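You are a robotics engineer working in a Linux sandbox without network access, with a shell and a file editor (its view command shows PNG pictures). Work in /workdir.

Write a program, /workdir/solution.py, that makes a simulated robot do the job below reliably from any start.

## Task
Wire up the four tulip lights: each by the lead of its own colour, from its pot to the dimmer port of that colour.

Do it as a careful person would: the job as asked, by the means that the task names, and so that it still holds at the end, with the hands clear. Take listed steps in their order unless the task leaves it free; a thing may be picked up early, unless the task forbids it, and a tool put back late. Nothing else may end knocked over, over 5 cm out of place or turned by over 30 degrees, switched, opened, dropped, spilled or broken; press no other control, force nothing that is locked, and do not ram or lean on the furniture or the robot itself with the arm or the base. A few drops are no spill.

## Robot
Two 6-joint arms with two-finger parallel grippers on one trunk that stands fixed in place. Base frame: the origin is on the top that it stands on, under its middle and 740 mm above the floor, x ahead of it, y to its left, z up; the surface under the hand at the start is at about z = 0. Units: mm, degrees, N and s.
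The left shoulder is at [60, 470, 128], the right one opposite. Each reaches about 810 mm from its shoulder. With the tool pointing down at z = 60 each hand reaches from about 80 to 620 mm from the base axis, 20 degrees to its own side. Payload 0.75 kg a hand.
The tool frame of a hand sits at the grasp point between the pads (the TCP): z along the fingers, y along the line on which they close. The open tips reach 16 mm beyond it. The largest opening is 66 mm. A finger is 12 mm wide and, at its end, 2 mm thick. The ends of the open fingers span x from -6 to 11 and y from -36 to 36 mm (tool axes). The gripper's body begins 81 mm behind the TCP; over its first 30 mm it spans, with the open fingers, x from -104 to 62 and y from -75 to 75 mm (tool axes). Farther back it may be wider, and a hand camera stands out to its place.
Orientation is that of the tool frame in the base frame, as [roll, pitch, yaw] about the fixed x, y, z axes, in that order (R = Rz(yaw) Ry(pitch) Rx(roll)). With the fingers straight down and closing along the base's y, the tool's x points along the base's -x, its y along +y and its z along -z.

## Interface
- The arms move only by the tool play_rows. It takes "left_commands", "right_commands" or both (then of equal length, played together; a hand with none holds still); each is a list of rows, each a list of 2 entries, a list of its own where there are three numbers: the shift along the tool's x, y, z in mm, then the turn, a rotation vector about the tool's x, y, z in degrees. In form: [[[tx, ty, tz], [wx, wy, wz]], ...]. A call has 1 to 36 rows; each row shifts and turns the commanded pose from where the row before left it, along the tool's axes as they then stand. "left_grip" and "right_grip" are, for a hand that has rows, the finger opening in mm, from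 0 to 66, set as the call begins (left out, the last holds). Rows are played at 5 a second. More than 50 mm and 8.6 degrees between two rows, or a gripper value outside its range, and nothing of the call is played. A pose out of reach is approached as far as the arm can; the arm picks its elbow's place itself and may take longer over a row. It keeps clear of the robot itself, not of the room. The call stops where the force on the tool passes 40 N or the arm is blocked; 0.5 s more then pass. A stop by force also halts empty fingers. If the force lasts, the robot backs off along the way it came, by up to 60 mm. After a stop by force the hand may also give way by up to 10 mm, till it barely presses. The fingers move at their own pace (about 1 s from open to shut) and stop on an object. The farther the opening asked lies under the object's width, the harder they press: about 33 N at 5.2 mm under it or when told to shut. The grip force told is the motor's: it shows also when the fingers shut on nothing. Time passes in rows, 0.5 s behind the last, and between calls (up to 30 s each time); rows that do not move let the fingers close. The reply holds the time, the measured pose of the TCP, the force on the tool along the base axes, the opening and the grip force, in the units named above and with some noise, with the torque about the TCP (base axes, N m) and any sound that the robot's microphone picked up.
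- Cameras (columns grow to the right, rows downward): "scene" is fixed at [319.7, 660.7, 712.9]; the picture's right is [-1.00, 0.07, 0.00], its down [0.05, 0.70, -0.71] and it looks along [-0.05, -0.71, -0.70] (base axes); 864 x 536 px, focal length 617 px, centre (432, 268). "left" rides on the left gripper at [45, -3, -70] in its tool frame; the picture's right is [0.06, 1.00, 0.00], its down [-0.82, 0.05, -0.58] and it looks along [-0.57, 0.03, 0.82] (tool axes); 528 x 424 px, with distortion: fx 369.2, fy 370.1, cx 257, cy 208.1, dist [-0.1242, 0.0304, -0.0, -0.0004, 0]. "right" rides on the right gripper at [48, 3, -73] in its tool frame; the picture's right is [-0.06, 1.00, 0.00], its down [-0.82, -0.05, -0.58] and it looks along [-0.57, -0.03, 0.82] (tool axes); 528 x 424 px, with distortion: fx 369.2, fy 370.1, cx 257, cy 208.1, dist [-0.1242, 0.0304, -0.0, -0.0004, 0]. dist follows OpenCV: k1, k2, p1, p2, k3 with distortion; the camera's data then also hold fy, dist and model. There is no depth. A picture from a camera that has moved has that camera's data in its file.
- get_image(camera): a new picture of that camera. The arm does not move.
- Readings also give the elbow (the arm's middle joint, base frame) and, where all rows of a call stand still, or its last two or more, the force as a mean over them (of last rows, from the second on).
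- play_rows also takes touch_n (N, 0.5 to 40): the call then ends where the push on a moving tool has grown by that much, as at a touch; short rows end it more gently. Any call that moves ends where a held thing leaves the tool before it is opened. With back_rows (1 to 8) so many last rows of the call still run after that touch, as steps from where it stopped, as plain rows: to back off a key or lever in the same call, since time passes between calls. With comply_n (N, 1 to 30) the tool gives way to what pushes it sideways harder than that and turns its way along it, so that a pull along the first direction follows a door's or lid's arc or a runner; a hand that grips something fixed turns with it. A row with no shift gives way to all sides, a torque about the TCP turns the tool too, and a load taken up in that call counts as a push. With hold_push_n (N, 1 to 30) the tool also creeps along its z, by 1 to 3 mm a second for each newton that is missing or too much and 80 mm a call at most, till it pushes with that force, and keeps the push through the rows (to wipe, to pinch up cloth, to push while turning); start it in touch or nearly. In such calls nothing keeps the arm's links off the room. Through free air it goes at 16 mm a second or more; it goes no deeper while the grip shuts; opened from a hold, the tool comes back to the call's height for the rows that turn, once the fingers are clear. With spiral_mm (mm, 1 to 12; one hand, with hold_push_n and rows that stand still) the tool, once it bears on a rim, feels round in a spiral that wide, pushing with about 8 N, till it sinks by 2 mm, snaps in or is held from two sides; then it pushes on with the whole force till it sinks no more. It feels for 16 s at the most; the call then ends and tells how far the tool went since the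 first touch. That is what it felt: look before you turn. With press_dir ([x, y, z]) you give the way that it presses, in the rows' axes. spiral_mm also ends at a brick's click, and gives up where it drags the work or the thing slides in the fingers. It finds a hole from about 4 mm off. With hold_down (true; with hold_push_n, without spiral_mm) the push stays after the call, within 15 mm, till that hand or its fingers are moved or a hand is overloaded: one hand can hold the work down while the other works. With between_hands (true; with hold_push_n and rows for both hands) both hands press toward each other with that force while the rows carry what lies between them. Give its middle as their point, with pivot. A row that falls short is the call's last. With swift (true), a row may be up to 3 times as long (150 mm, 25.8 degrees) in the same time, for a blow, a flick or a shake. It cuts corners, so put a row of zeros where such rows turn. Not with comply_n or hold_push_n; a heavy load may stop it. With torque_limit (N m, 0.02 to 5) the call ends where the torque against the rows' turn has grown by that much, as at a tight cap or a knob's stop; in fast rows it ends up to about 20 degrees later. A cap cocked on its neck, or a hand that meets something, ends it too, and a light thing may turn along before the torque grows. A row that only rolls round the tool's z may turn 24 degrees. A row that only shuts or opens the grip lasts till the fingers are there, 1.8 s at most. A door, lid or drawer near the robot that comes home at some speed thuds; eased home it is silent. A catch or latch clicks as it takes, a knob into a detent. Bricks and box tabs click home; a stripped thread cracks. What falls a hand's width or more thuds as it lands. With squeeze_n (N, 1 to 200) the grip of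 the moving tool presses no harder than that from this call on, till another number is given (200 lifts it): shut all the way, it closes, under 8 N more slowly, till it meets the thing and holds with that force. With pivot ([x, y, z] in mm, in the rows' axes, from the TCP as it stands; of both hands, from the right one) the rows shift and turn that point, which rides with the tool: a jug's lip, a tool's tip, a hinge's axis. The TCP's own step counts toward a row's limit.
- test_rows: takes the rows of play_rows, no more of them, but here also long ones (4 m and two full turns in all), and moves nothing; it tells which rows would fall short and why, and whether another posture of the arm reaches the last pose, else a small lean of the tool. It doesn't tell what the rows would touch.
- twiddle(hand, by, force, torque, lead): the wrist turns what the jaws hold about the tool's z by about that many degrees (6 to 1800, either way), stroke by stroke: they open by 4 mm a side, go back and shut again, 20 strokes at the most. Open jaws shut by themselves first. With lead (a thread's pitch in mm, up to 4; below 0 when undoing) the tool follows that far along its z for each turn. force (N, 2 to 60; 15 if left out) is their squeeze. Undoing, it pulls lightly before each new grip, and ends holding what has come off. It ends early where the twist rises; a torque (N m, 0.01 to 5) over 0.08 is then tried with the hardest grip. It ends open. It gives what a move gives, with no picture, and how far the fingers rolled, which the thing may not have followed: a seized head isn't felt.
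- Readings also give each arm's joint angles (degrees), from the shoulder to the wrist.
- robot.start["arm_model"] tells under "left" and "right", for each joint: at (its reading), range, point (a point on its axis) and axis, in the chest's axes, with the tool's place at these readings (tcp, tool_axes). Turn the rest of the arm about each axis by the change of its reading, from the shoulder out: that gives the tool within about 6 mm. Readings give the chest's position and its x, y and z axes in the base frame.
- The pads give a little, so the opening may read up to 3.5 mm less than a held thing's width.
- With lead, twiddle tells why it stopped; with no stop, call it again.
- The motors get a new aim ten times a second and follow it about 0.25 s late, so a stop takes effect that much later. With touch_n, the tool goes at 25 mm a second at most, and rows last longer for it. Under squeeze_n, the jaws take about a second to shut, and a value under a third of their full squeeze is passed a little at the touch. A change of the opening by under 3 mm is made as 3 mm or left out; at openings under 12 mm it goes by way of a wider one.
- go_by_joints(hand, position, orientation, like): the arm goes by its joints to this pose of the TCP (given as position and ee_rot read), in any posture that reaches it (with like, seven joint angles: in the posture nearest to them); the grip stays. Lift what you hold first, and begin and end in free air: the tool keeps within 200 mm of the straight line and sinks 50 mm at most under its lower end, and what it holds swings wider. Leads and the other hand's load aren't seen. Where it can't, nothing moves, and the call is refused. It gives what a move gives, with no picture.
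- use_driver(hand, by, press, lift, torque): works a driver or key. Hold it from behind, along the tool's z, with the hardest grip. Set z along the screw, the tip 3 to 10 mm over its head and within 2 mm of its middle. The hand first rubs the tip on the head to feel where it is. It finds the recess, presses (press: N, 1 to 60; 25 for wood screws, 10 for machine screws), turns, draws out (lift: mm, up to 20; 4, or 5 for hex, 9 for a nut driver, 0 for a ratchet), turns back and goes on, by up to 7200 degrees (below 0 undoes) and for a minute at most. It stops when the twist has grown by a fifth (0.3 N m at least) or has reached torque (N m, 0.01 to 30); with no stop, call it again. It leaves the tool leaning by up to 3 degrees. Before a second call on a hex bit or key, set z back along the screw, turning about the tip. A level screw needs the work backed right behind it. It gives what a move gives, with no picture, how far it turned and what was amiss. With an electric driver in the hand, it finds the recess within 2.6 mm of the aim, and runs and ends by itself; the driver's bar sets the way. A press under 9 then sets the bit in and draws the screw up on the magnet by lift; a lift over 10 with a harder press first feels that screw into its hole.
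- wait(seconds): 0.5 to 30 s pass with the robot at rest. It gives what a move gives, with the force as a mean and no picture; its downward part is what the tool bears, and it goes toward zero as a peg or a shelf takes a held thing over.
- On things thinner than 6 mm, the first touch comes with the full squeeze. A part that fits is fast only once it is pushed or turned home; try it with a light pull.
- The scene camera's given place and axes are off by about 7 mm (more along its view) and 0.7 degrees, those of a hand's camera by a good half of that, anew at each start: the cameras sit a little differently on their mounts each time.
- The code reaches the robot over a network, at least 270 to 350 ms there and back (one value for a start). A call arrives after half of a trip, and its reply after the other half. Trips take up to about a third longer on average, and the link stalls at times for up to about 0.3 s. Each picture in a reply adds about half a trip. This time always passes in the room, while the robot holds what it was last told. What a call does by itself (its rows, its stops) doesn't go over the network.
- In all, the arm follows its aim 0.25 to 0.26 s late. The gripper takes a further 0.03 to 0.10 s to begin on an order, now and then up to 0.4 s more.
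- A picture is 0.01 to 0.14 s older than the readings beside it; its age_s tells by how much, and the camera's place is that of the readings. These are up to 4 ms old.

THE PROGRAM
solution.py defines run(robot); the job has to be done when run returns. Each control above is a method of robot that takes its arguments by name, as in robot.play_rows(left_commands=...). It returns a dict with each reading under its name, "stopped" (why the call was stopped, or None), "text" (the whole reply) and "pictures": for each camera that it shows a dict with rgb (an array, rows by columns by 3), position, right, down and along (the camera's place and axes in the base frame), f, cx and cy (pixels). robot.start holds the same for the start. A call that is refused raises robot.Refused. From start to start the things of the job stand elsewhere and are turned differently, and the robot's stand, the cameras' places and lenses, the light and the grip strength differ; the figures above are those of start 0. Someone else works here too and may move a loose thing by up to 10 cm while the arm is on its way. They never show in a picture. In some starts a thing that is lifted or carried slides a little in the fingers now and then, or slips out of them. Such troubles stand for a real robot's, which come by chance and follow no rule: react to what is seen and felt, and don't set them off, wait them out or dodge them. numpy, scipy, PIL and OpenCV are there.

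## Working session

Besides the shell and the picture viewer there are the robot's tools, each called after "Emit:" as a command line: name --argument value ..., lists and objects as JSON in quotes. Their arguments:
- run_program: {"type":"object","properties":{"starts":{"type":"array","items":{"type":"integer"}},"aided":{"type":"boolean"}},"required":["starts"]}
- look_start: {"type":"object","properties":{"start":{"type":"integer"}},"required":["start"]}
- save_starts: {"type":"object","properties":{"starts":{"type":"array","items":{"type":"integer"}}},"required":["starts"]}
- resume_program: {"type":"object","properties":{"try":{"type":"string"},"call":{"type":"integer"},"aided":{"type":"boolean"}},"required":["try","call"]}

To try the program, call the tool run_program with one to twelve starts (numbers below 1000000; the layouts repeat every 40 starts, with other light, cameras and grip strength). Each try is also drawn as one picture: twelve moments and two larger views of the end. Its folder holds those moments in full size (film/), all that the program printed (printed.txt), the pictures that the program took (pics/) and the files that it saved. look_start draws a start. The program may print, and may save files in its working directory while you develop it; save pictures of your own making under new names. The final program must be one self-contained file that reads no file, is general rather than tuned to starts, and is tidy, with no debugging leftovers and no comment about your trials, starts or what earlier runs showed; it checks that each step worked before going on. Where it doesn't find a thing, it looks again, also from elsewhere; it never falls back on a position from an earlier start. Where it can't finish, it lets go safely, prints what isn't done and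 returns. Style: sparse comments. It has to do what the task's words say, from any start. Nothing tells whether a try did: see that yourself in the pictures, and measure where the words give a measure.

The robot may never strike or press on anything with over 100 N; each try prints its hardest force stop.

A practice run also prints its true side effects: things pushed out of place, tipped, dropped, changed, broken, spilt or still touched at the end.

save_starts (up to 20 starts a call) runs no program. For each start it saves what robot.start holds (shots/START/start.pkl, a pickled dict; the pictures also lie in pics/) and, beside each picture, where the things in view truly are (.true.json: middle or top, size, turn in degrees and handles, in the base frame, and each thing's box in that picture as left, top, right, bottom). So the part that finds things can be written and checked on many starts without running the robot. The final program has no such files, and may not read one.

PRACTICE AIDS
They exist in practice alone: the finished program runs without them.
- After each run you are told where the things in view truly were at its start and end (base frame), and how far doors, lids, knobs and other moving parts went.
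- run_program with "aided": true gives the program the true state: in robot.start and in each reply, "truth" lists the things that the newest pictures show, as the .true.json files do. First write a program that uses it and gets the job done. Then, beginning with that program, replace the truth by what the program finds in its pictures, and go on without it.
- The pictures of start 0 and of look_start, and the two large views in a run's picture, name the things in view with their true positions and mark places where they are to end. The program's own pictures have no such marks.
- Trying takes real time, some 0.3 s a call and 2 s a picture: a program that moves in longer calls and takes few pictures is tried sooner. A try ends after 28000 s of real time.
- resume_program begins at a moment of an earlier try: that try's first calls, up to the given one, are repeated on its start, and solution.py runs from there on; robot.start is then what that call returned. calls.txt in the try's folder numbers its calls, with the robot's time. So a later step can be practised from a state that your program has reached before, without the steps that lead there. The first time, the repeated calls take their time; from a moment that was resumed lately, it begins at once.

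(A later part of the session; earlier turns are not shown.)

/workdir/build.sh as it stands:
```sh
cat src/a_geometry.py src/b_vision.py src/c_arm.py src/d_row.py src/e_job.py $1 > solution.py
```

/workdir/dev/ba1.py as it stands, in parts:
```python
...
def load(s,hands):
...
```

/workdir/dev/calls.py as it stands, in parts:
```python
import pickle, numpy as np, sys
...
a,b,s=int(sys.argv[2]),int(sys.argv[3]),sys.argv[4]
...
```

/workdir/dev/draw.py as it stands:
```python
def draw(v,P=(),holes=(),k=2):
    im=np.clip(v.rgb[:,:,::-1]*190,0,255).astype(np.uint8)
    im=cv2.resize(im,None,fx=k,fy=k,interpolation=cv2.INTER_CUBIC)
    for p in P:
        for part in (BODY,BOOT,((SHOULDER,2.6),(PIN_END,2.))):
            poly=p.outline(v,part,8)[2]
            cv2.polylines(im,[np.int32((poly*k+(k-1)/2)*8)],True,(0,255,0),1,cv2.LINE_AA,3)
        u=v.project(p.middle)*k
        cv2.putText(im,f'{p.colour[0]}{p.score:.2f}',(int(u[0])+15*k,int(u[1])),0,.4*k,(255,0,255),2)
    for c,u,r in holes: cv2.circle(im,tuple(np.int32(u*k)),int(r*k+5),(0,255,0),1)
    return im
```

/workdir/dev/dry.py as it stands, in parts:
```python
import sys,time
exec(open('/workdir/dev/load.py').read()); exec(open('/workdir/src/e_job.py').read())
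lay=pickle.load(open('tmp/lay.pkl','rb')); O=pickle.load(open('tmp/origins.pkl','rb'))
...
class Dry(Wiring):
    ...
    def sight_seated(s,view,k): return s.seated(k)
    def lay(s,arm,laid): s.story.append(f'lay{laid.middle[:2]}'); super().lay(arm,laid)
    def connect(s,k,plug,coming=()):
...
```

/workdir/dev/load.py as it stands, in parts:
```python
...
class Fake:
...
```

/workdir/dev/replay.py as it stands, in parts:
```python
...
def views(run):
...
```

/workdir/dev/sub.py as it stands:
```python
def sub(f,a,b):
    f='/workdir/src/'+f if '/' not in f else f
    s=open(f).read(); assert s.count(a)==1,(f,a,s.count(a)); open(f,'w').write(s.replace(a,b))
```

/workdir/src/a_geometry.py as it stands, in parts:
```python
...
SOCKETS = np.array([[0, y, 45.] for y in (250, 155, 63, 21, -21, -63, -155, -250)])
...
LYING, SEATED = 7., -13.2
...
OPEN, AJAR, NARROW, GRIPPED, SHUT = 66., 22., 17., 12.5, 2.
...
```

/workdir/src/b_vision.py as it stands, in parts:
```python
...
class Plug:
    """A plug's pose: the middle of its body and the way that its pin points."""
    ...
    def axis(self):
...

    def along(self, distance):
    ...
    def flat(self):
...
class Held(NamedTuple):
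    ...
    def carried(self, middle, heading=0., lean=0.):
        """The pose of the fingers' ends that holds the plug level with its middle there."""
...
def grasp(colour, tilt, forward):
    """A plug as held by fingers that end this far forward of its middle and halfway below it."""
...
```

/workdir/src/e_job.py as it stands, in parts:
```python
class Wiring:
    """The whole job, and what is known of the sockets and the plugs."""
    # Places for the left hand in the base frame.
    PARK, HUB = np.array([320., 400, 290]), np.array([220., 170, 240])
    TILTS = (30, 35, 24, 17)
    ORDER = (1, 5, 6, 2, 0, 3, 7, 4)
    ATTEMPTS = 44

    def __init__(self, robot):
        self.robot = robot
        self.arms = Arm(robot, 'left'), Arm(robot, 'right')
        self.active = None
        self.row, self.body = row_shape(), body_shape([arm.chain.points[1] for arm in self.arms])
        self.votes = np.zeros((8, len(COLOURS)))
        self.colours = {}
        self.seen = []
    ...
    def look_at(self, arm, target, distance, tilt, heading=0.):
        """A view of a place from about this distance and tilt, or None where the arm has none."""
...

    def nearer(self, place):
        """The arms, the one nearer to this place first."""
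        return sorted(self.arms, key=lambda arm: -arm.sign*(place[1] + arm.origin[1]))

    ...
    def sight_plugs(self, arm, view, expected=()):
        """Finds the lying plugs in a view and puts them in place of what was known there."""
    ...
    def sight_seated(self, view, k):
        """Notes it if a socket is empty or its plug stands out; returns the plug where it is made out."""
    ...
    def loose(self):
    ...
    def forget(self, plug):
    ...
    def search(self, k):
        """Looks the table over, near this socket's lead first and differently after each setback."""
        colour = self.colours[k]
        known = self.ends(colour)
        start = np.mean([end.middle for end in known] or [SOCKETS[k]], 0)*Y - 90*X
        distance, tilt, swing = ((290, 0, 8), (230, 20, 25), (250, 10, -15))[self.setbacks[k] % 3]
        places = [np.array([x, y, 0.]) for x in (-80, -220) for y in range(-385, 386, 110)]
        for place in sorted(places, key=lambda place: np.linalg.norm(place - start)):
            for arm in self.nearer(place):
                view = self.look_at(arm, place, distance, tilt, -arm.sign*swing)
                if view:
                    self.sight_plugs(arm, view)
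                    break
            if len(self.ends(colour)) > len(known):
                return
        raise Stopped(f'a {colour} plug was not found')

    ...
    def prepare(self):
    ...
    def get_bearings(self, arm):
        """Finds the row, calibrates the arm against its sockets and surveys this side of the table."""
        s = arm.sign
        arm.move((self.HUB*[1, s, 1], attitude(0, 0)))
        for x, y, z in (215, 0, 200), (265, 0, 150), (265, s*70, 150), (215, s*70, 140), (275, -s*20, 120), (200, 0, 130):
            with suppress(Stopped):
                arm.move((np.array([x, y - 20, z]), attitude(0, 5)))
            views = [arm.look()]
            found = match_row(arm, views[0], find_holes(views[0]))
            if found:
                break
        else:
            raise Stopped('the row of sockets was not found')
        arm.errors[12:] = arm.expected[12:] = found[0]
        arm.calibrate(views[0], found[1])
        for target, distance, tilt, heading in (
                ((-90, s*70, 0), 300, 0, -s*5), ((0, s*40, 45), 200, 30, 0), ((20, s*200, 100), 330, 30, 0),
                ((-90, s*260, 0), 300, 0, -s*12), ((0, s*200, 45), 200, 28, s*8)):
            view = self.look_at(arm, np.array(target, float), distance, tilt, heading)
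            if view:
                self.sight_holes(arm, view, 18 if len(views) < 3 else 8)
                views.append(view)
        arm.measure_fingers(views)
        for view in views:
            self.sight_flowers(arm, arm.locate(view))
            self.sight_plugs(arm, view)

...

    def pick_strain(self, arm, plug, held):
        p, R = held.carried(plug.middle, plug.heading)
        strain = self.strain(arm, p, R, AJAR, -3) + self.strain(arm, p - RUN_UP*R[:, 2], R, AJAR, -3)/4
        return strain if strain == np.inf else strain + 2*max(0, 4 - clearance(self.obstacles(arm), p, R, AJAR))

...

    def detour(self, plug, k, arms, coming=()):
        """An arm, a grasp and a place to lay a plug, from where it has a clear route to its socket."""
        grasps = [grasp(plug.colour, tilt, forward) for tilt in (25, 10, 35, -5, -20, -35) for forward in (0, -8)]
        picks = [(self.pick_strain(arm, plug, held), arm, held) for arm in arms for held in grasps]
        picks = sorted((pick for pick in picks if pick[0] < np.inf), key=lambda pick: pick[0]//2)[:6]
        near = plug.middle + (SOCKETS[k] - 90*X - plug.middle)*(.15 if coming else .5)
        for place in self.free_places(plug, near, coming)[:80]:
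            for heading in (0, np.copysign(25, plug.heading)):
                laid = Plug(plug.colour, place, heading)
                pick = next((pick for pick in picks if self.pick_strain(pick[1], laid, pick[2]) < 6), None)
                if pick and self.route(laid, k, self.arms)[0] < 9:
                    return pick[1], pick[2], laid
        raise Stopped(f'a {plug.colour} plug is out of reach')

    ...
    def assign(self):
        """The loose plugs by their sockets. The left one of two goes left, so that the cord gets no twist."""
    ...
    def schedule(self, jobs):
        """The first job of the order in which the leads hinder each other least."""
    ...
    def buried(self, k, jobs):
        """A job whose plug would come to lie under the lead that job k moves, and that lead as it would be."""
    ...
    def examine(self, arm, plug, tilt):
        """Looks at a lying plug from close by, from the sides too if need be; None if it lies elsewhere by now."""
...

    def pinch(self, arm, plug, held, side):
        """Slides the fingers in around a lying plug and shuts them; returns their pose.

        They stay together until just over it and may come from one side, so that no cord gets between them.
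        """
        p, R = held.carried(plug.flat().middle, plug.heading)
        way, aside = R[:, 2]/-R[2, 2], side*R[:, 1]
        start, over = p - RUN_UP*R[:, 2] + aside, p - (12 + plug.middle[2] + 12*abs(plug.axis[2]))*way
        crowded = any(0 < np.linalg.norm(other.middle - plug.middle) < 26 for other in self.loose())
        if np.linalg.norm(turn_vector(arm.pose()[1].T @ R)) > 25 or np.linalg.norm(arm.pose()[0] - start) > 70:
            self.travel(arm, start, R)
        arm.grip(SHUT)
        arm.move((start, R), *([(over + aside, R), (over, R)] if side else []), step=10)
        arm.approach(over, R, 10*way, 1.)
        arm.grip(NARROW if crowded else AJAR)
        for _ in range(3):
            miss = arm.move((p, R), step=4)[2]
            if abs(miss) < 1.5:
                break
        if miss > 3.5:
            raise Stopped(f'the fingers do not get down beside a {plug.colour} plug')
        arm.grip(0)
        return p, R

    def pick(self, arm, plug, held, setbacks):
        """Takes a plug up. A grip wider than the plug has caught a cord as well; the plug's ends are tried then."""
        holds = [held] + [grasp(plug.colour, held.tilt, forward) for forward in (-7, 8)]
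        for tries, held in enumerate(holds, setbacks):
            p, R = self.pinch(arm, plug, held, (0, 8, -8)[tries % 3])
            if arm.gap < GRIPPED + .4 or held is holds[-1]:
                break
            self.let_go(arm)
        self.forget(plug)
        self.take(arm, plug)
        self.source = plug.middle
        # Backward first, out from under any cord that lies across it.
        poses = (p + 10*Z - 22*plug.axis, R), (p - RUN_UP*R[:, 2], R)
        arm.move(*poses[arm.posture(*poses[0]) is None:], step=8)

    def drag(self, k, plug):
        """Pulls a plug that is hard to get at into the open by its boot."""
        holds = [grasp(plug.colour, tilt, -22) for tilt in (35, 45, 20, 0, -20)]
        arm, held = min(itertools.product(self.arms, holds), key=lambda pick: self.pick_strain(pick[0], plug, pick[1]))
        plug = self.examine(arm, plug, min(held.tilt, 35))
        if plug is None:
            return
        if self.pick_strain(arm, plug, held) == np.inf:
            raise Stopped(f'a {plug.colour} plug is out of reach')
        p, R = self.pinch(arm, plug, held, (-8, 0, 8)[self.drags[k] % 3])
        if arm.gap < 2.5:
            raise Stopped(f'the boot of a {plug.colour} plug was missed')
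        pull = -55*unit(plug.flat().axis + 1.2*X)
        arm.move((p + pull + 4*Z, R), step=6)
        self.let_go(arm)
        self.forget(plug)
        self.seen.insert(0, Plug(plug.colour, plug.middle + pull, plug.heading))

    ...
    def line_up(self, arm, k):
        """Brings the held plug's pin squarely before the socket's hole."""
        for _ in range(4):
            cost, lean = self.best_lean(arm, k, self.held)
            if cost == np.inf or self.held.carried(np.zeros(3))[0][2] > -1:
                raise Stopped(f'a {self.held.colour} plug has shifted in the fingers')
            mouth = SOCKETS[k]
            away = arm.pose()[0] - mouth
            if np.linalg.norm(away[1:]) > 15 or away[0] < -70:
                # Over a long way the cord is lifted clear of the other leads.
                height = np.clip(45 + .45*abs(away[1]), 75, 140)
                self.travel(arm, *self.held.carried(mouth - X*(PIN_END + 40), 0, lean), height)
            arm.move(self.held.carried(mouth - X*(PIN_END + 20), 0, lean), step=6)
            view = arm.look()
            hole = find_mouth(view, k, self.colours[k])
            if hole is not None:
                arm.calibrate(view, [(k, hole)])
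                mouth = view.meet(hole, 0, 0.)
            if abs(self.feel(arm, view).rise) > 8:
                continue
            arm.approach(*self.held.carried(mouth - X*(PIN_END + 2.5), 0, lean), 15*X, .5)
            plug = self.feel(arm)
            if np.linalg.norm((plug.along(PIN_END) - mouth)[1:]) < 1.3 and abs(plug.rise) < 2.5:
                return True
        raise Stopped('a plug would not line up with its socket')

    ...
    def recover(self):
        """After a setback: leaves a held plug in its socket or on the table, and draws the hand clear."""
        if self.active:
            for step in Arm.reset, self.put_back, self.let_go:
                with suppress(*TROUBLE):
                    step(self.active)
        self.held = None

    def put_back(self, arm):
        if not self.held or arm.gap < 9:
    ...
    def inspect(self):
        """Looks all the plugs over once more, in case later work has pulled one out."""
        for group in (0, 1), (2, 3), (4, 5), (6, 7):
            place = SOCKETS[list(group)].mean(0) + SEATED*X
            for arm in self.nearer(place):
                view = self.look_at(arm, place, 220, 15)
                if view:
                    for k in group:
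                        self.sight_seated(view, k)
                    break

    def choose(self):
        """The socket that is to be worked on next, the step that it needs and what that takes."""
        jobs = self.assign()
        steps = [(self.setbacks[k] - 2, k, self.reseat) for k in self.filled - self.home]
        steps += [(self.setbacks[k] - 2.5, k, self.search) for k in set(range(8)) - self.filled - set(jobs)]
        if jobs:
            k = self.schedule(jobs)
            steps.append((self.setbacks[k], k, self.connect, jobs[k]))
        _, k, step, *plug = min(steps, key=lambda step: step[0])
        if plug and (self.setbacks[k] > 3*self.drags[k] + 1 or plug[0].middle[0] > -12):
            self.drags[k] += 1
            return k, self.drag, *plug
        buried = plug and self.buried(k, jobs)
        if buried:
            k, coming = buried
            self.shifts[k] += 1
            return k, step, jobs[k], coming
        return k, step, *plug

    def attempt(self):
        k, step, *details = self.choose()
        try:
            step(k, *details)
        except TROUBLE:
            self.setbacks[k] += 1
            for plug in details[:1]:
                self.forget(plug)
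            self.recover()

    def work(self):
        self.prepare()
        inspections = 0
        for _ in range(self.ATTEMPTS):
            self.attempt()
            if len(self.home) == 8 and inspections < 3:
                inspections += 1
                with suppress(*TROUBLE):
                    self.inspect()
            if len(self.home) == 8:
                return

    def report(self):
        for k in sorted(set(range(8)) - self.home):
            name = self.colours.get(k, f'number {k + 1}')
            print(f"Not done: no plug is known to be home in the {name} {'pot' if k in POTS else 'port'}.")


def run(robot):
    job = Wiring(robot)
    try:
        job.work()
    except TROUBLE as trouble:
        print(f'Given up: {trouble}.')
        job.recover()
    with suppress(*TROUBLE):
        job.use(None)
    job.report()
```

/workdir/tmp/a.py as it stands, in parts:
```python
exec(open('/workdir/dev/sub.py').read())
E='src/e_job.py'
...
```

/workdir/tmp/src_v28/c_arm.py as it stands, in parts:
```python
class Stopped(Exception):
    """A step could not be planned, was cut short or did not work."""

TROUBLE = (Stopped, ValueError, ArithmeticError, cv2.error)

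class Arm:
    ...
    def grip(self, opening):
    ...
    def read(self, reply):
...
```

```bash
cd /workdir && grep -v '>>' runs/030_start18/log.txt | grep -E '===|STOPPED|examined|bearings' | head -40 | cut -c1-170; ls runs/030_start18 | grep -E 'examine|survey' | sed -n 1,22p | tr '\n' ' '
```

```text
[17 v5] bearings left [  -0.01    0.5    -0.49    0.34   -0.68    1.56    0.73   -2.65    1.93    0.11    0.04   -0.    353.52 -120.84   -0.34] [ 3.25 -0.16 15.93] [ -0.5
[31 v11] bearings right [   0.54    0.28   -0.16   -1.94   -1.62   -0.86   -1.02    2.94    1.96   -0.09    0.16    0.11  354.63 -121.46   -1.02] [ 3.81  0.39 16.71] [  0
[31 v11] === connect 7 blue [ -49.4 -154.9    6.9] h11.4 r-1.1 s0.90  0.0
[33 v12] examined blue [ -49.7 -155.2    6.9] h10.3 r-0.2 s0.93 T[-6.4  1.5  0.9] h10 r0
[74 v22] === connect 6 yellow [-120.5   -8.3    7. ] h22.9 r0.6 s0.52  0.0
[76 v23] examined yellow [-120.3   -7.3    6.9] h15.3 r-0.1 s0.91 T[-6.2  0.   0.7] h15 r0
[113 v30] === connect 4 blue [-61.3 -86.    6.9] h24.6 r-1.3 s0.93  0.0
[115 v31] examined blue [-61.5 -86.1   6.9] h25.3 r-0.2 s0.93 T[-5.9  0.9  0.6] h25 r0
[150 v38] === connect 5 white [-51.9  60.6   6.9] h27.2 r0.3 s0.80  0.0
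[152 v39] examined white [-50.3  61.8   6.9] h26.0 r-0.2 s0.91 T[-6.   0.1  0.4] h26 r0
[189 v48] === connect 2 yellow [-128.7   57.1    6.9] h69.7 r-0.7 s0.89  0.0
[191 v49] examined yellow [-128.8   57.     6.9] h70.3 r-0.1 s0.93 T[-5.3 -0.1 -0. ] h70 r0
[229 v57] === connect 1 white [-83.5 123.7   6.9] h39.3 r-1.1 s0.87  0.0
[231 v58] examined white [-83.8 123.3   6.9] h39.7 r-0.2 s0.82 T[-6.4  0.6 -0. ] h39 r0
[265 v65] === connect 3 red [-40.  235.1   6.9] h-22.5 r-0.9 s0.98  0.0
[268 v66] examined red [-39.4 234.9   6.8] h-23.8 r-0.2 s0.93 T[-4.9  1.1  0.6] h-24 r0
[321 v77] === drag 0 red [-10.8 301.1   6.8] h-22.6 r-0.2 s0.99  0.0
[323 v78] examined red [-12.6 280.2   6.9] h56.4 r0.1 s0.92 T[-4.2  1.3  1.4] h56 r0
[323 v78] drag STOPPED a red plug is out of reach
[326 v78] === connect 0 red [-12.6 280.2   6.9] h56.4 r0.1 s0.92  0.0
[326 v78] connect STOPPED a red plug is out of reach
[339 v82] === connect 0 red [-14.4 278.6   9. ] h53.5 r-6.9 s0.87  0.0
[339 v82] connect STOPPED a red plug is out of reach
[349 v85] === connect 0 red [-14.9 278.3   9. ] h53.8 r-7.2 s0.85  0.0
[349 v85] connect STOPPED a red plug is out of reach
[358 v88] === connect 0 red [-17.5 276.7   9. ] h52.1 r-6.3 s0.85  0.0
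[361 v89] examined red [-12.6 280.3   6.9] h56.1 r-0.6 s0.90 T[-4.2  1.2  1.5] h56 r0
[361 v89] connect STOPPED a red plug is out of reach
[374 v93] === drag 0 red [-14.3 278.6   9. ] h53.4 r-7.0 s0.85  0.0
[376 v94] examined red [-12.5 280.4   6.8] h56.3 r-0.5 s0.91 T[-4.4  1.2  1.5] h56 r0
[376 v94] drag STOPPED a red plug is out of reach
[386 v97] === connect 0 red [-14.3 278.7   9. ] h53.5 r-7.0 s0.87  0.0
[386 v97] connect STOPPED a red plug is out of reach
[395 v100] === connect 0 red [-12.8 280.7   7.1] h50.6 r-0.8 s0.76  0.0
[395 v100] connect STOPPED a red plug is out of reach
[407 v104] === drag 0 red [-14.8 278.6   9. ] h53.6 r-6.8 s0.88  0.0
[409 v105] examined red [-12.5 280.    6.9] h56.2 r-0.4 s0.91 T[-4.4  1.5  1.6] h56 r0
[409 v105] drag STOPPED a red plug is out of reach
[419 v108] === connect 0 red [-14.4 278.6   9. ] h53.9 r-7.0 s0.86  0.0
[419 v108] connect STOPPED a red plug is out of reach
v012_look_at_examine.jpg v022_look_at_survey.jpg v023_look_at_examine.jpg v030_look_at_survey.jpg v031_look_at_examine.jpg v038_look_at_survey.jpg v039_look_at_examine.jpg v048_look_at_survey.jpg v049_look_at_examine.jpg v057_look_at_survey.jpg v058_look_at_examine.jpg v065_look_at_survey.jpg v066_look_at_examine.jpg v077_look_at_survey.jpg v078_look_at_examine.jpg v089_look_at_examine.jpg v094_look_at_examine.jpg v105_look_at_examine.jpg v116_look_at_examine.jpg v123_look_at_examine.jpg v128_look_at_examine.jpg v139_look_at_examine.jpg 
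```

```bash
cd /workdir && R=runs/030_start18; python3 tile.py 3 .8 $R/v065_* $R/v066_* $R/v077_* $R/v078_* $R/v094_* $R/v082_*
```

```text
(no output)
```

View /workdir/tmp/t.png

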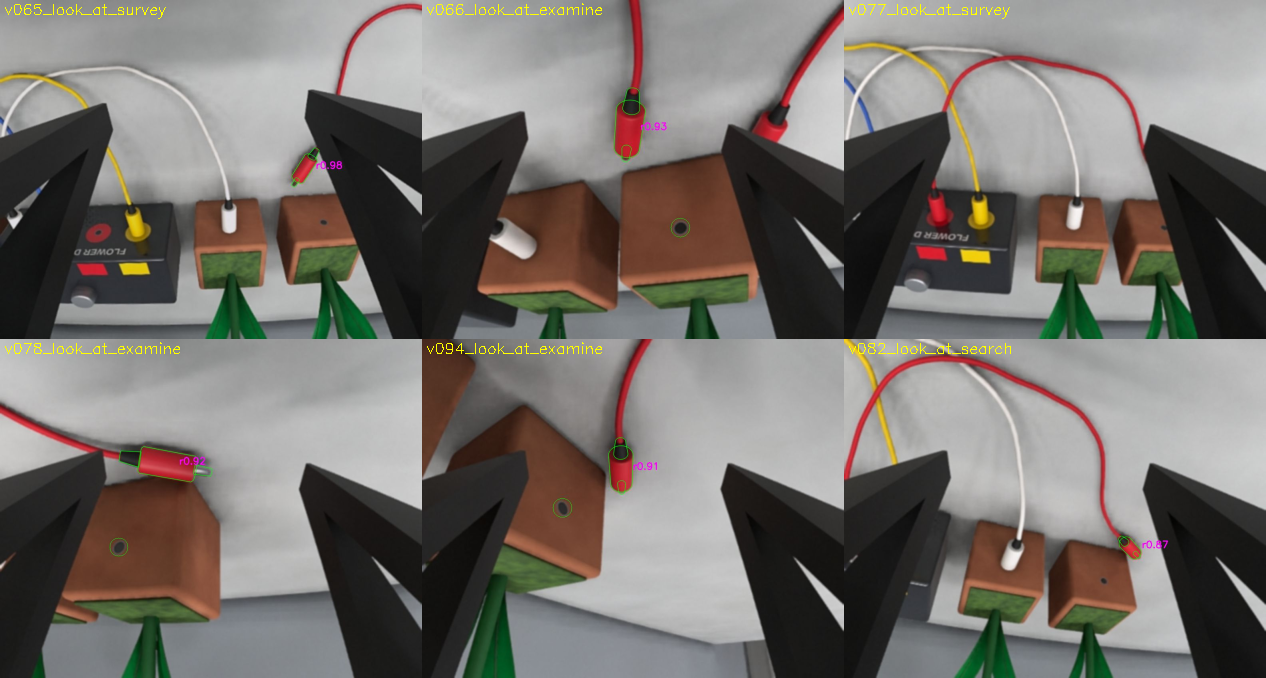

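```bash
cd /workdir && R=runs/030_start9; grep -E '===|STOPPED|examined|  gap|lay |>>.*stopped' $R/log.txt | head -60 | cut -c1-150; ls $R | grep -E 'examine|survey|take' | tr '\n' ' ' | sed 's/look_at_//g; s/.jpg//g'
```

```text
[33 v12] === connect 1 white [-79.9  77.3   6.9] h1.2 r-0.9 s0.88  0.0
[36 v13] examined white [-80.1  77.3   7. ] h0.5 r-0.1 s0.87 T[10.2 -0.8  0.3] h0 r0
[44 v13]   gap 12.5
[74 v22] === connect 2 yellow [-59.3 -39.7   6.9] h-21.6 r-0.9 s0.91  0.0
[76 v23] examined yellow [-58.6 -40.1   6.7] h-22.6 r-0.0 s0.91 T[9.6 0.2 0.2] h-23 r0
[83 v23]   gap 12.5
[115 v32] === connect 5 white [-44.1  30.1   7. ] h-60.5 r0.2 s0.79  144.151015700558
[115 v32] connect STOPPED a white plug is out of reach
[122 v34] === connect 0 red [-71.3 284.4   6.8] h-13.0 r-0.5 s0.92  0.0
[124 v35] examined red [-71.9 284.1   6.7] h-13.3 r-0.3 s0.91 T[ 7.9 -0.1  0.2] h-13 r0
[130 v35]   gap 12.5
[162 v44] === connect 7 blue [-146.1 -225.     6.9] h-14.0 r-0.3 s0.92  0.0
[165 v45] examined blue [-146.6 -225.5    6.8] h-14.6 r-0.3 s0.93 T[-5.9 -0.2 -0.4] h-15 r0
[173 v45]   gap 12.6
[200 v51] === connect 4 blue [-120.8 -153.8    6.9] h22.3 r-0.2 s0.92  0.0
[202 v52] examined blue [-121.6 -154.1    6.9] h22.3 r-0.5 s0.90 T[-6.  -1.4 -1.1] h22 r0
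[209 v52]   gap 12.6
[239 v61] === connect 6 yellow [ -88.5 -104.     6.9] h-36.7 r-0.9 s0.90  0.0
[241 v62] examined yellow [ -88.2 -104.5    6.8] h-37.6 r-0.3 s0.92 T[-6.4 -0.8 -1.1] h-38 r0
[247 v62]   gap 12.6
[275 v71] === connect 5 white [-47.2  31.9  10.9] h-48.4 r-15.9 s0.89  108.72937579909015
[282 v74] examined white [-38.1  33.5  11.1] h-29.9 r-14.4 s0.93 T[10.1  1.6 -1.8] h-28 r-14
[292 v74]   gap 0.0
[292 v74] connect STOPPED a white plug was missed
[299 v76] === connect 3 red [-88.5 212.8   6.8] h-5.2 r-1.4 s0.94  0.0
[301 v77] examined red [-88.4 212.3   6.8] h-6.5 r-0.0 s0.93 T[ 8.4  0.8 -0.5] h-7 r0
[309 v77]   gap 12.5
[337 v83] === drag 5 white [-29.1  71.8   6.9] h22.1 r-1.0 s0.84  178.5721461090451
[339 v84] examined white [-30.2  71.7   9. ] h21.8 r-7.5 s0.67 T[ 9.1  0.3 -1.8] h22 r-2
[346 v84]   gap 6.1
[349 v84] === connect 5 white [-84.3  62.3   9. ] h21.8 r0.0 s0.00  66.43880089106378
[352 v85] examined white [-74.   67.9   6.8] h36.2 r-2.0 s0.85 T[-6.6 -2.1 -0.2] h35 r-3
[360 v85]   gap 12.6
   >> 363 stopped in row 9 (right hand): the force on the tool passed its limit at 40 N (the readings are from after the
[363 v86] connect STOPPED stopped in row 9 (right hand): the force on the tool passed its limit at 40 N (the readings are from after the stop); the co
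[364 v86] lay white [-70. 100.   7.] h4.8 r0.0 s0.00 
[370 v86] === connect 5 white [-70. 100.   7.] h4.8 r0.0 s0.00  0.0
[372 v87] examined white [-73.  112.9   9.2] h62.7 r12.9 s0.85 T[-5.6 -2.2  0.4] h63 r18
[380 v87]   gap 12.6
[404 v96] connect STOPPED a plug would not line up with its socket
[406 v96] lay white [-110.   80.    7.] h0.2 r0.0 s0.00 
[412 v96] === connect 5 white [-110.   80.    7.] h0.2 r0.0 s0.00  8.530120296365759
[422 v101] examined white [-106.8   87.4   10.9] h5.9 r-20.9 s0.75 T[-8.7 -1.8  0.6] h55 r-29
[429 v101] connect STOPPED the fingers do not get down beside a white plug
[435 v102] === drag 5 white [-110.5  100.    10.9] h22.6 r-23.3 s0.89  0.03399686109561122
[437 v103] examined white [-110.   100.5   10.9] h21.6 r-23.7 s0.71 T[ 7.9 -0.4  0.3] h61 r-24
[443 v103]   gap 0.0
[443 v103] drag STOPPED the boot of a white plug was missed
[448 v104] === connect 5 white [-84.2 113.9   8.9] h19.4 r-11.8 s0.86  0.0
[451 v105] examined white [-84. 114.   9.] h18.9 r-11.6 s0.87 T[-6.5 -2.4 -0.4] h39 r-12
[459 v105]   gap 12.6
[480 v110] === inspect
[491 v114] END home 8 grip 34.0 | c1 L F22 | c2 L F22 | c5 under144 !115:a white plug is out of reach search | c0 L F18 | c7 R F10 | c4 R F22 | c6 R F
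v013_examine v014_feel_take v022_survey v023_examine v024_feel_take v032_survey v035_examine v036_feel_take v044_survey v045_examine v046_feel_take v051_survey v052_examine v053_feel_take v061_survey v062_examine v063_feel_take v071_survey v072_examine v073_examine v074_examine v077_examine v078_feel_take v083_survey v084_examine v085_examine v086_feel_take v087_examine v088_feel_take v097_examine v098_examine v099_examine v100_examine v101_examine v103_examine v105_examine v106_feel_take 
```

```bash
cd /workdir && R=runs/030_start9; python3 tile.py 4 .75 $R/v022_* $R/v023_* $R/v032_* $R/v074_* $R/v083_* $R/v085_* $R/v086_* $R/v087_* $R/v088_* $R/v092_* $R/v101_* $R/v105_*; sed -n '/^\[360 v85/,/^\[406 v96/p' $R/log.txt | cut -c1-150
```

```text
[360 v85]   gap 12.6
[361 v86]   held [-2.4 -0.1 -2.3] 30.8 gap 12.6 | white [-69.7  71.2   7.6] h36.3 r-0.8 s0.72 T[-4.9 -1.4 -2. ] h36 r0
   >> 363 stopped in row 9 (right hand): the force on the tool passed its limit at 40 N (the readings are from after the
[363 v86] connect STOPPED stopped in row 9 (right hand): the force on the tool passed its limit at 40 N (the readings are from after the stop); the co
[363 v86] recover
[364 v86] lay white [-70. 100.   7.] h4.8 r0.0 s0.00 
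[370 v86] === connect 5 white [-70. 100.   7.] h4.8 r0.0 s0.00  0.0
[372 v87]   plugs w[-73. 113.]63 0.85
[372 v87] examined white [-73.  112.9   9.2] h62.7 r12.9 s0.85 T[-5.6 -2.2  0.4] h63 r18
[372 v87] pick right Held(colour='white', middle=array([ 0.85,  0.  , -4.53]), tilt=30)
[377 v87]   approach [-0.1 -0.6 -0.7]
[380 v87]   gap 12.6
[381 v88]   held [ 0.5 -0.2 -8.7] 12.9 gap 12.6 | white [-73.4 112.8  11. ] h62.6 r17.5 s0.72 T[-4.3 -1.  -1.4] h60 r18
[385 v89]   mouth 5 [-0.01 -0.19]
[385 v89]   held [ 0.3 -0.2 -8.6] 12.3 gap 12.6 | white [-42.8 -61.8  43.6] h1.1 r0.6 s0.85 T[-5.8 -1.5 -2. ] h1 r1
[388 v89]   approach [-0.4  0.1 -0.5]
[389 v90]   held [-0.1 -0.1 -9.3] 8.9 gap 12.6 | white [-25.5 -62.6  44.8] h0.9 r3.5 s0.74 T[-6.1 -1.7 -2.2] h1 r0
[391 v91]   mouth 5 [-0.09  0.07]
[391 v91]   held [ 0.3 -0.2 -8.6] 12.3 gap 12.6 | white [-43.  -63.7  46.7] h0.6 r-3.1 s0.87 T[-5.5 -1.6 -1.1] h1 r-3
[392 v91]   approach [-0.9 -0.1  0.4]
[393 v92]   held [-0.  -0.1 -9.1] 9.4 gap 12.6 | white [-26.  -62.7  46. ] h0.6 r2.6 s0.75 T[-5.5 -1.6 -2.4] h0 r0
[395 v93]   mouth 5 [ 0.07 -0.12]
[395 v93]   held [ 0.3 -0.2 -8.5] 12.3 gap 12.6 | white [-42.5 -62.6  44.9] h0.6 r-2.6 s0.86 T[-6.  -1.8 -1.3] h1 r-3
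[397 v93]   approach [-0.7  0.4  0.1]
[398 v94]   held [-0.  -0.1 -9.1] 9.5 gap 12.6 | white [-25.7 -62.6  45.4] h0.7 r2.9 s0.74 T[-5.9 -1.8 -1.8] h1 r0
[400 v95]   mouth 5 [-0.01 -0.07]
[400 v95]   held [ 0.3 -0.2 -8.5] 12.3 gap 12.6 | white [-42.9 -64.1  44.5] h0.5 r-2.9 s0.86 T[-5.6 -1.2 -1. ] h1 r-3
[403 v95]   approach [ 0.  -0.2 -0.2]
[404 v96]   held [-0.1 -0.1 -9.1] 9.4 gap 12.6 | white [-25.4 -63.3  45.4] h0.9 r3.0 s0.72 T[-5.2 -1.1 -2.8] h1 r0
[404 v96] connect STOPPED a plug would not line up with its socket
[404 v96] recover
[406 v96] lay white [-110.   80.    7.] h0.2 r0.0 s0.00 
```

View /workdir/tmp/t.png

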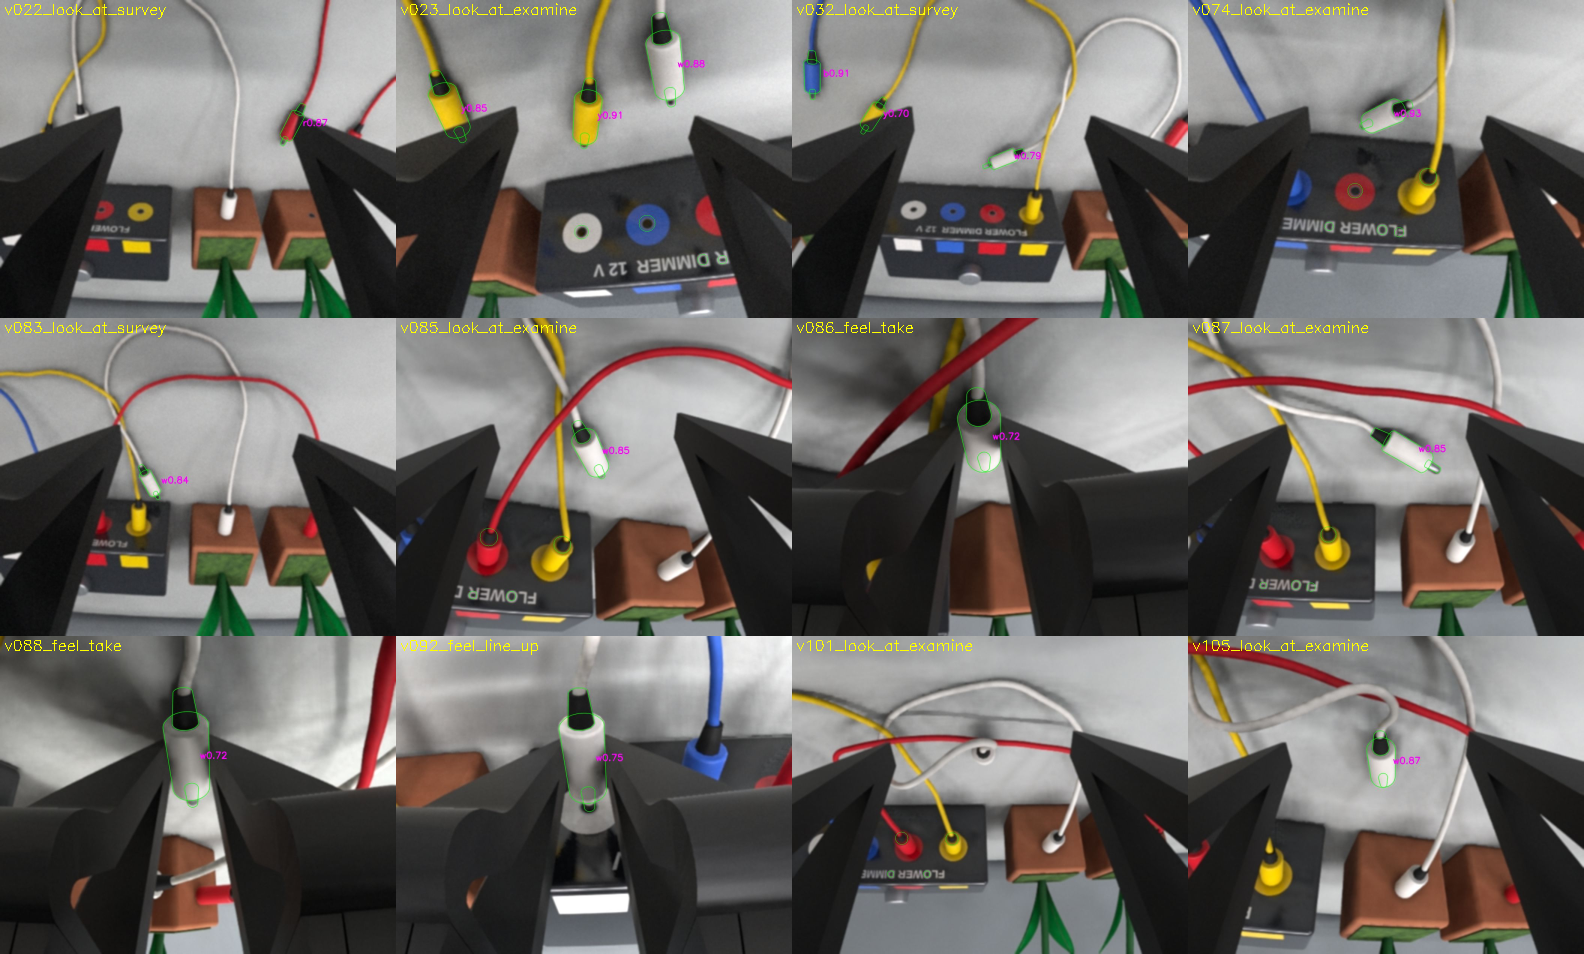

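```bash
cd /workdir && python3 dev/calls.py 030_start9 355 370 right | cut -c1-200; grep -n "36[23] " runs/030_start9/calls.txt | cut -c1-400; python3 - <<'E'
import pickle
V, log, moves, fingers, states = pickle.load(open('/workdir/runs/030_start9/views.pkl','rb'))
print(log[362][2]['text'][:900]); print(log[362][0], log[361][0])
E
```

```text
355 follow  6 2.9 [322  36  37] [ 180   29 -147] [ -8 -16   2] [ 68  34  82 -25  42  50] 
356 follow  6 2.9 [320  37  39] [ 179   30 -146] [ -6 -17   0] [ 68  34  83 -24  41  50] 
357 follow  6 2.9 [319  35  37] [ 179   29 -146] [ -7 -16   2] [ 68  34  83 -24  41  50] 
358 grip 22.0 2 21.9 [320  36  37] [ 179   30 -146] [-4 -9  2] [ 68  34  83 -24  41  50] 
359 follow  6 21.9 [328  43  20] [ 179   30 -147] [ -7 -16   3] [ 68  37  81 -25  40  50] 
360 grip 0 2 12.6 [329  44  20] [ 179   30 -147] [ -7 -16   1] [ 68  37  80 -24  40  50] 
362 follow  10 12.6 [306  24  64] [ 180   29 -147] [ 0 -1 -9] [ 70  29  86 -24  44  50] 
363 play_rows  10 12.8 [324 -61 114] [ 176   31 -180] [-5 -9 -3] [ 68  18  94 -32  56  82] stopped in row 9 (right hand): the force on the to
364 go_by_joints  0 12.8 [324 -60 114] [ 176   31 -180] [1 5 6] [ 68  18  94 -32  56  82] 
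365 follow  8 12.7 [327  76  39] [-180   31 -177] [2 6 8] [ 73  51  50 -31  71  79] 
366 follow  4 12.6 [332  76  31] [ 179   32 -178] [ 2  8 15] [ 73  52  51 -32  68  80] 
367 grip 22.0 2 22.0 [331  74  19] [ 180   31 -178] [ 0  2 11] [ 73  52  52 -32  68  81] 
368 follow  7 22.6 [295  69  34] [-178   30 -177] [ 7 26 -4] [ 76  49  55 -31  71  83] 
369 grip 22.0 2 22.6 [295  69  34] [-178   30 -177] [ 7 25 -4] [ 76  49  55 -31  71  83] 
370 follow  7 22.6 [263  67  58] [-177   30 -177] [ 5 22 -4] [ 79  46  56 -31  76  84] 
362:362 636.8 s play_rows
363:363 639.3 s play_rows
time_s: 639.3
left_position: [333.0, 399.0, 307.7]
left_ee_rot: [-179.6, 3.4, -177.4]
left_ft_force: [-3.7, -0.5, -3.7]
left_torque: [-0.06, -0.31, 0.05]
left_finger_gap: 22.1
left_grasp_force: 0.1
left_joint angles: [15.1, -15.0, 0.0, 90.7, -0.7, 101.0, 17.5]
left_elbow: [40.9, 474.9, 433.1]
right_position: [324.2, -61.2, 113.7]
right_ee_rot: [176.1, 30.8, -179.5]
right_ft_force: [-4.7, -9.1, -2.6]
right_torque: [0.0, -0.09, -0.05]
right_finger_gap: 12.8
right_grasp_force: 33.3
right_joint angles: [67.6, 17.7, 0.0, 94.0, -32.3, 56.0, 81.5]
right_elbow: [115.9, -332.9, 395.9]
right joints allow a turn about the tool's z of: [90.0, -250.0]
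chest position: [0.0, -0.0, 127.9]
chest axes: [[1.0, 0.0, 0.0], [0.0, 1.0, 0.0], [0.0, 0.0, 1.0]]
stops so far: 1, the hardest at 40 N
stopped in row 9 (right hand): the force on the tool passed its limit at 40 N (the readings are from after the stop);
play_rows play_rows
```

```bash
cd /workdir && python3 - <<'E'
exec(open('dev/sub.py').read())
f='src/e_job.py'
sub(f, '''    def pick_strain(self, arm, plug, held):
        p, R = held.carried(plug.middle, plug.heading)
''', '''    def pick_strain(self, arm, plug, held, lean=0.):
        p, R = held.carried(plug.middle, plug.heading, lean)
''')
sub(f, '''    def detour(self, plug, k, arms, coming=()):
        """An arm, a grasp and a place to lay a plug, from where it has a clear route to its socket."""
        grasps = [grasp(plug.colour, tilt, forward) for tilt in (25, 10, 35, -5, -20, -35) for forward in (0, -8)]
        picks = [(self.pick_strain(arm, plug, held), arm, held) for arm in arms for held in grasps]
        picks = sorted((pick for pick in picks if pick[0] < np.inf), key=lambda pick: pick[0]//2)[:6]
''', '''    def picks(self, plug, arms):
        """All the ways to take up a lying plug, as strain, arm and grasp."""
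        for tilt, forward, arm in itertools.product((25, 10, 35, -5, -20, -35), (0, -8), arms):
            held = grasp(plug.colour, tilt, forward)
            strain = self.pick_strain(arm, plug, held)
            if strain < np.inf:
                yield strain, arm, held

    def hemmed_in(self, plug):
        return plug.middle[0] > -12 or not any(strain < 7 for strain, _, _ in self.picks(plug, self.arms))

    def boot_hold(self, plug, arms):
        """The best way to get hold of a lying plug's boot: arm, the boot as the fingers meet it, grasp and lean."""
        least, best = np.inf, None
        for lean, swing, tilt, arm in itertools.product((0, -15, 15, -30, 30), (0, -15, 15, -30, 30), (35, 20, 0, -20), arms):
            boot, held = Plug(plug.colour, plug.along(-22), plug.heading + swing, plug.rise), grasp(plug.colour, tilt, 0)
            cost = abs(lean)/5 + abs(swing)/6 + (35 - tilt)/12
            if cost < least:
                cost += self.pick_strain(arm, boot.flat(), held, lean)
            if cost < least:
                least, best = cost, (arm, boot, held, lean)
        if best is None:
            raise Stopped(f'a {plug.colour} plug is out of reach')
        return best

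    def detour(self, plug, k, arms, coming=()):
        """An arm, a grasp and a place to lay a plug, from where it has a clear route to its socket."""
        picks = sorted(self.picks(plug, arms), key=lambda pick: pick[0]//2)[:6]
''')
sub(f, '''    def pinch(self, arm, plug, held, side):''', '''    def pinch(self, arm, plug, held, side, opening, lean=0.):''')
sub(f, '''        p, R = held.carried(plug.flat().middle, plug.heading)
        way, aside''', '''        p, R = held.carried(plug.flat().middle, plug.heading, lean)
        way, aside''')
sub(f, '''        crowded = any(0 < np.linalg.norm(other.middle - plug.middle) < 26 for other in self.loose())
        if np.linalg.norm(turn_vector''', '''        if np.linalg.norm(turn_vector''')
sub(f, "        arm.grip(NARROW if crowded else AJAR)\n", "        arm.grip(opening)\n")
sub(f, '''        for tries, held in enumerate(holds, setbacks):
            p, R = self.pinch(arm, plug, held, (0, 8, -8)[tries % 3])
''', '''        crowded = any(0 < np.linalg.norm(other.middle - plug.middle) < 26 for other in self.loose())
        for tries, held in enumerate(holds, setbacks):
            p, R = self.pinch(arm, plug, held, (0, 8, -8)[tries % 3], NARROW if crowded else AJAR)
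''')
s=open(f).read()
a=s.index('        holds = [grasp(plug.colour, tilt, -22)'); b=s.index("        if arm.gap < 2.5:")
s=s[:a]+'''        self.drags[k] += 1
        arm, _, held, _ = self.boot_hold(plug, self.arms)
        plug = self.examine(arm, plug, held.tilt)
        if plug is None:
            return
        _, boot, held, lean = self.boot_hold(plug, [arm])
        p, R = self.pinch(arm, boot, held, (-8, 0, 8)[self.drags[k] % 3], NARROW, lean)
'''+s[b:]
a=s.index('        jobs = self.assign()\n        steps'); b=s.index("        buried = plug and")
s=s[:a]+'''        jobs = self.assign()
        steps = [(-2, k, self.reseat) for k in self.filled - self.home]
        steps += [(-2.5, k, self.search) for k in set(range(8)) - self.filled - set(jobs)]
        steps += [(self.drags[k]/2 - 1.75, k, self.drag, plug) for k, plug in jobs.items()
                  if self.setbacks[k] > 3*self.drags[k] + 1 or self.hemmed_in(plug)]
        if jobs:
            k = self.schedule(jobs)
            steps.append((0, k, self.connect, jobs[k]))
        _, k, step, *plug = min(steps, key=lambda step: step[0] + self.setbacks[step[1]])
'''+s[b:]
s=s.replace("        buried = plug and self.buried(k, jobs)","        buried = step == self.connect and self.buried(k, jobs)")
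open(f,'w').write(s)
sub(f, '''        for _ in range(4):
            cost, lean = self.best_lean''', '''        for allowance in 1, 1.3, 1.6, 2:
            cost, lean = self.best_lean''')
sub(f, "[1:]) < 1.3 and abs(plug.rise) < 2.5:", "[1:]) < 1.3*allowance and abs(plug.rise) < 2.5*allowance:")
E
cat > dev/t_hold.py <<'E'
import sys,time
exec(open('/workdir/dev/load.py').read()); exec(open('/workdir/src/e_job.py').read())
COL={0: 'red', 1: 'white', 2: 'yellow', 3: 'red', 4: 'blue', 5: 'white', 6: 'yellow', 7: 'blue'}
rng=np.random.default_rng(0)
job=Wiring(Fake(0)); job.colours=COL
res={}
for i in range(200):
    o=np.array([rng.choice([350,400,450]),rng.choice([-120,-70,-20,30]),0.])
    for a in job.arms: a.errors[12:]=o
    h=rng.uniform(-100,100); y=rng.uniform(-300,300); d=rng.choice([1,8,16,25])
    p=Plug('red',[0,y,7],h)
    front=max(p.along(23.5)[0]+2*abs(p.axis[1]), p.along(14.5)[0]+7*abs(p.axis[1]), p.along(-14.5)[0]+7*abs(p.axis[1]), p.along(-24.5)[0]+3)
    p.middle[0]-=front+d
    job.filled=set(np.flatnonzero(rng.random(8)<.4))
    t=time.time()
    hem=job.hemmed_in(p)
    try: r=job.boot_hold(p,job.arms); r='ok' if hem else 'free'
    except Stopped: r='NO' if hem else 'free'
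    res.setdefault((d,int(abs(h)//34)),[]).append(r)
    if r=='NO': print(o,p.middle.round(),round(h),job.filled, round(time.time()-t,1))
for k in sorted(res): print(k,{v:res[k].count(v) for v in set(res[k])})
E
python3 dev/t_hold.py | sed 's/np.int64//g'
```

```text
[450.  30.   0.] [  -8. -181.    7.] -90 {(2), (3), (6), (7)} 0.4
[350.  30.   0.] [-9. 21.  7.] -85 {(0), (2), (3), (5), (6), (7)} 0.7
[400.  30.   0.] [-12. -76.   7.] -75 {(0), (1), (2), (4), (5)} 0.6
[350. -70.   0.] [ -17. -264.    7.] -98 {(3), (5)} 0.4
[ 400. -120.    0.] [ -10. -132.    7.] 84 {(2), (3), (4), (5), (6)} 0.6
[400. -20.   0.] [-10.  35.   7.] 98 {(2), (3), (6)} 0.5
((1), 0) {'ok': 2, 'free': 12}
((1), 1) {'ok': 10, 'free': 5}
((1), 2) {'ok': 19, 'NO': 5}
((8), 0) {'free': 29}
((8), 1) {'ok': 13, 'free': 1}
((8), 2) {'ok': 21, 'NO': 1}
((16), 0) {'ok': 1, 'free': 14}
((16), 1) {'ok': 10, 'free': 9}
((16), 2) {'ok': 12}
((25), 0) {'free': 15}
((25), 1) {'ok': 3, 'free': 6}
((25), 2) {'ok': 10, 'free': 2}
```

```bash
cd /workdir && python3 - <<'E'
exec(open('dev/sub.py').read())
f='src/e_job.py'
sub(f, '''            for arm in self.nearer(place):
                view = self.look_at(arm, place, distance, tilt, -arm.sign*swing)
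                if view:
                    self.sight_plugs(arm, view)
                    break
''', '''            with suppress(Stopped):
                arm, view = self.look_with_either(place, distance, tilt, swing)
                self.sight_plugs(arm, view)
''')
sub(f, '''    def nearer(self, place):''', '''    def look_with_either(self, target, distance, tilt, inward=0.):
        for arm in self.nearer(target):
            view = self.look_at(arm, target, distance, tilt, -arm.sign*inward)
            if view:
                return arm, view
        raise Stopped('neither hand has a view there')

    def nearer(self, place):''')
sub(f, '''            place = SOCKETS[list(group)].mean(0) + SEATED*X
            for arm in self.nearer(place):
                view = self.look_at(arm, place, 220, 15)
                if view:
                    for k in group:
                        self.sight_seated(view, k)
                    break
''', '''            with suppress(*TROUBLE):
                _, view = self.look_with_either(SOCKETS[list(group)].mean(0) + SEATED*X, 220, 15)
                for k in group:
                    self.sight_seated(view, k)
''')
s=open(f).read()
a=s.index('    def attempt(self):'); b=s.index("    def report(self):")
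s=s[:a]+'''    def attempt(self, k, step, *details):
        try:
            step(k, *details)
        except TROUBLE:
            self.setbacks[k] += 1
            for plug in details[:1]:
                self.forget(plug)
            self.recover()

    def work(self):
        self.prepare()
        for _ in range(self.STEPS):
            k, *step = self.choose()
            if self.setbacks[k] > self.PATIENCE:
                return
            self.attempt(k, *step)
            if len(self.home) == 8:
                self.inspect()
            if len(self.home) == 8:
                return

'''+s[b:]
s=s.replace("    ATTEMPTS = 44\n","    # The most steps in all, and the most setbacks at one socket.\n    STEPS, PATIENCE = 70, 11\n")
s=s.replace("    except TROUBLE as trouble:\n        print(f'Given up","    except Exception as trouble:\n        print(f'Given up")
open(f,'w').write(s)
sub('src/c_arm.py', "TROUBLE = (Stopped, ValueError, ArithmeticError, cv2.error)", "TROUBLE = (Stopped, ValueError, ArithmeticError, LookupError, cv2.error)")
E
cat dev/res.sh; sed -i 's/for p in P:\n        p.middle\[0\]=min//' dev/dry.py; sh build.sh dev/hooks.py; python3 dev/dry.py plain 0 0 18 26 35 11; python3 dev/dry.py wild 1 0 1 2 3 4 5 6 7 8 9 10 11 | cut -c1-330
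```

```text
#!/bin/sh
# usage: res.sh RUN CALL : builds a solution that goes on with the work from that state
cat dev/hooks.py > tmp/extra.py
cat >> tmp/extra.py <<F
def _run(robot):
    job = restore(robot, '$1', $2); Wiring.prepare = lambda j: None
    try: job.work()
    except TROUBLE as trouble: print('Given up', trouble)
    job.use(None); job.report()
F
sh build.sh tmp/extra.py
0 [450.  30.] 8 4s ['shift2[-91. -58.]', 'lay[-90. -20.]'] []
0 [450.  30.] 8 4s ['shift2[-91. -58.]', 'lay[-70. -20.]'] []
2 [405. -46.] 8 6s ['lay[-70. 120.]', 'shift6[-132.  -51.]', 'lay[-110. -100.]'] []
3 [450.  30.] 8 9s ['under6:10', 'P5', 'shift1[-84. 105.]', 'lay[-110.  120.]', 'P3', 'lay[-110.  180.]', 'lay[-70. 240.]'] []
4 [398.  32.] 7 5s ['P4', '7:there is no clear way', 'lay[ -70. -300.]'] ['b[ -47. -247.]-15', 'b[ -35. -356.]119']
5 [405. -32.] 8 4s ['shift1[-129.   83.]', 'lay[-110.  100.]', 'P2', 'P5'] []
6 [470. -60.] 8 5s ['under6:16', 'shift2[-132.   -5.]', 'lay[-110.    0.]'] []
7 [432. -23.] 8 7s ['shift2[-128.   -6.]', 'lay[-170.  -60.]', 'P3', 'lay[-70. 120.]'] []
8 [403. -37.] 8 7s ['under5:55', 'shift5[-126.   30.]', 'lay[-70.  20.]', 'lay[ -70. -260.]'] []
9 [405. -19.] 8 8s ['under4:61', 'shift4[-150.  -95.]', 'lay[-210.  -80.]', 'shift7[-153. -226.]', 'lay[-130. -240.]', 'under2:43'] []
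10 [465. -41.] 7 2s ['P3', 'P5'] ['b[ -35. -273.]-71', 'b[ -87. -262.]-36']
11 [463. -30.] 8 8s ['shift2[-94. -41.]', 'lay[-130.  -80.]', 'P2', 'lay[ -70. -140.]'] []
```

```bash
cd /workdir && python3 - <<'E'
exec(open('dev/sub.py').read())
f='src/e_job.py'
sub(f, '''        self.prepare()
        for _ in range(self.STEPS):''', '''        self.prepare()
        inspections = 0
        for _ in range(self.STEPS):''')
sub(f, '''            if len(self.home) == 8:
                self.inspect()
''', '''            if len(self.home) == 8 and inspections < 3:
                inspections += 1
                self.inspect()
''')
sub('dev/dry.py', '''    def lay(s,arm,laid)''', '''    def drag(s,k,plug):
        s.story.append(f'drag{k}{plug.middle[:2].round()}')
        try: super().drag(k,plug)
        except Stopped as e: s.story.append(f'd{k}:{e}'); raise
    def lay(s,arm,laid)''')
E
python3 dev/dry.py wild 1 0 1 2 3 4 5 6 7 8 9 10 11 | grep -E "drag| 7 " | cut -c1-330
```

```text
4 [398.  32.] 7 5s ['drag2[-35. 103.]', 'P4', '7:there is no clear way', 'lay[ -70. -300.]'] ['b[ -47. -247.]-15', 'b[ -35. -356.]119']
8 [403. -37.] 8 8s ['drag2[-83. -92.]', 'under5:55', 'shift5[-126.   30.]', 'lay[-70.  20.]', 'lay[ -70. -260.]'] []
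9 [405. -19.] 8 8s ['drag2[-35. -22.]', 'drag5[-37.  23.]', 'under4:61', 'shift4[-150.  -95.]', 'lay[-210.  -80.]', 'shift7[-153. -226.]', 'lay[-130. -240.]', 'under2:43'] []
10 [465. -41.] 7 2s ['drag4[ -35. -273.]', 'P3', 'P5'] ['b[ -35. -273.]-71', 'b[ -87. -262.]-36']
```

```bash
cd /workdir && sh build.sh dev/hooks.py
```

```text
(no output)
```

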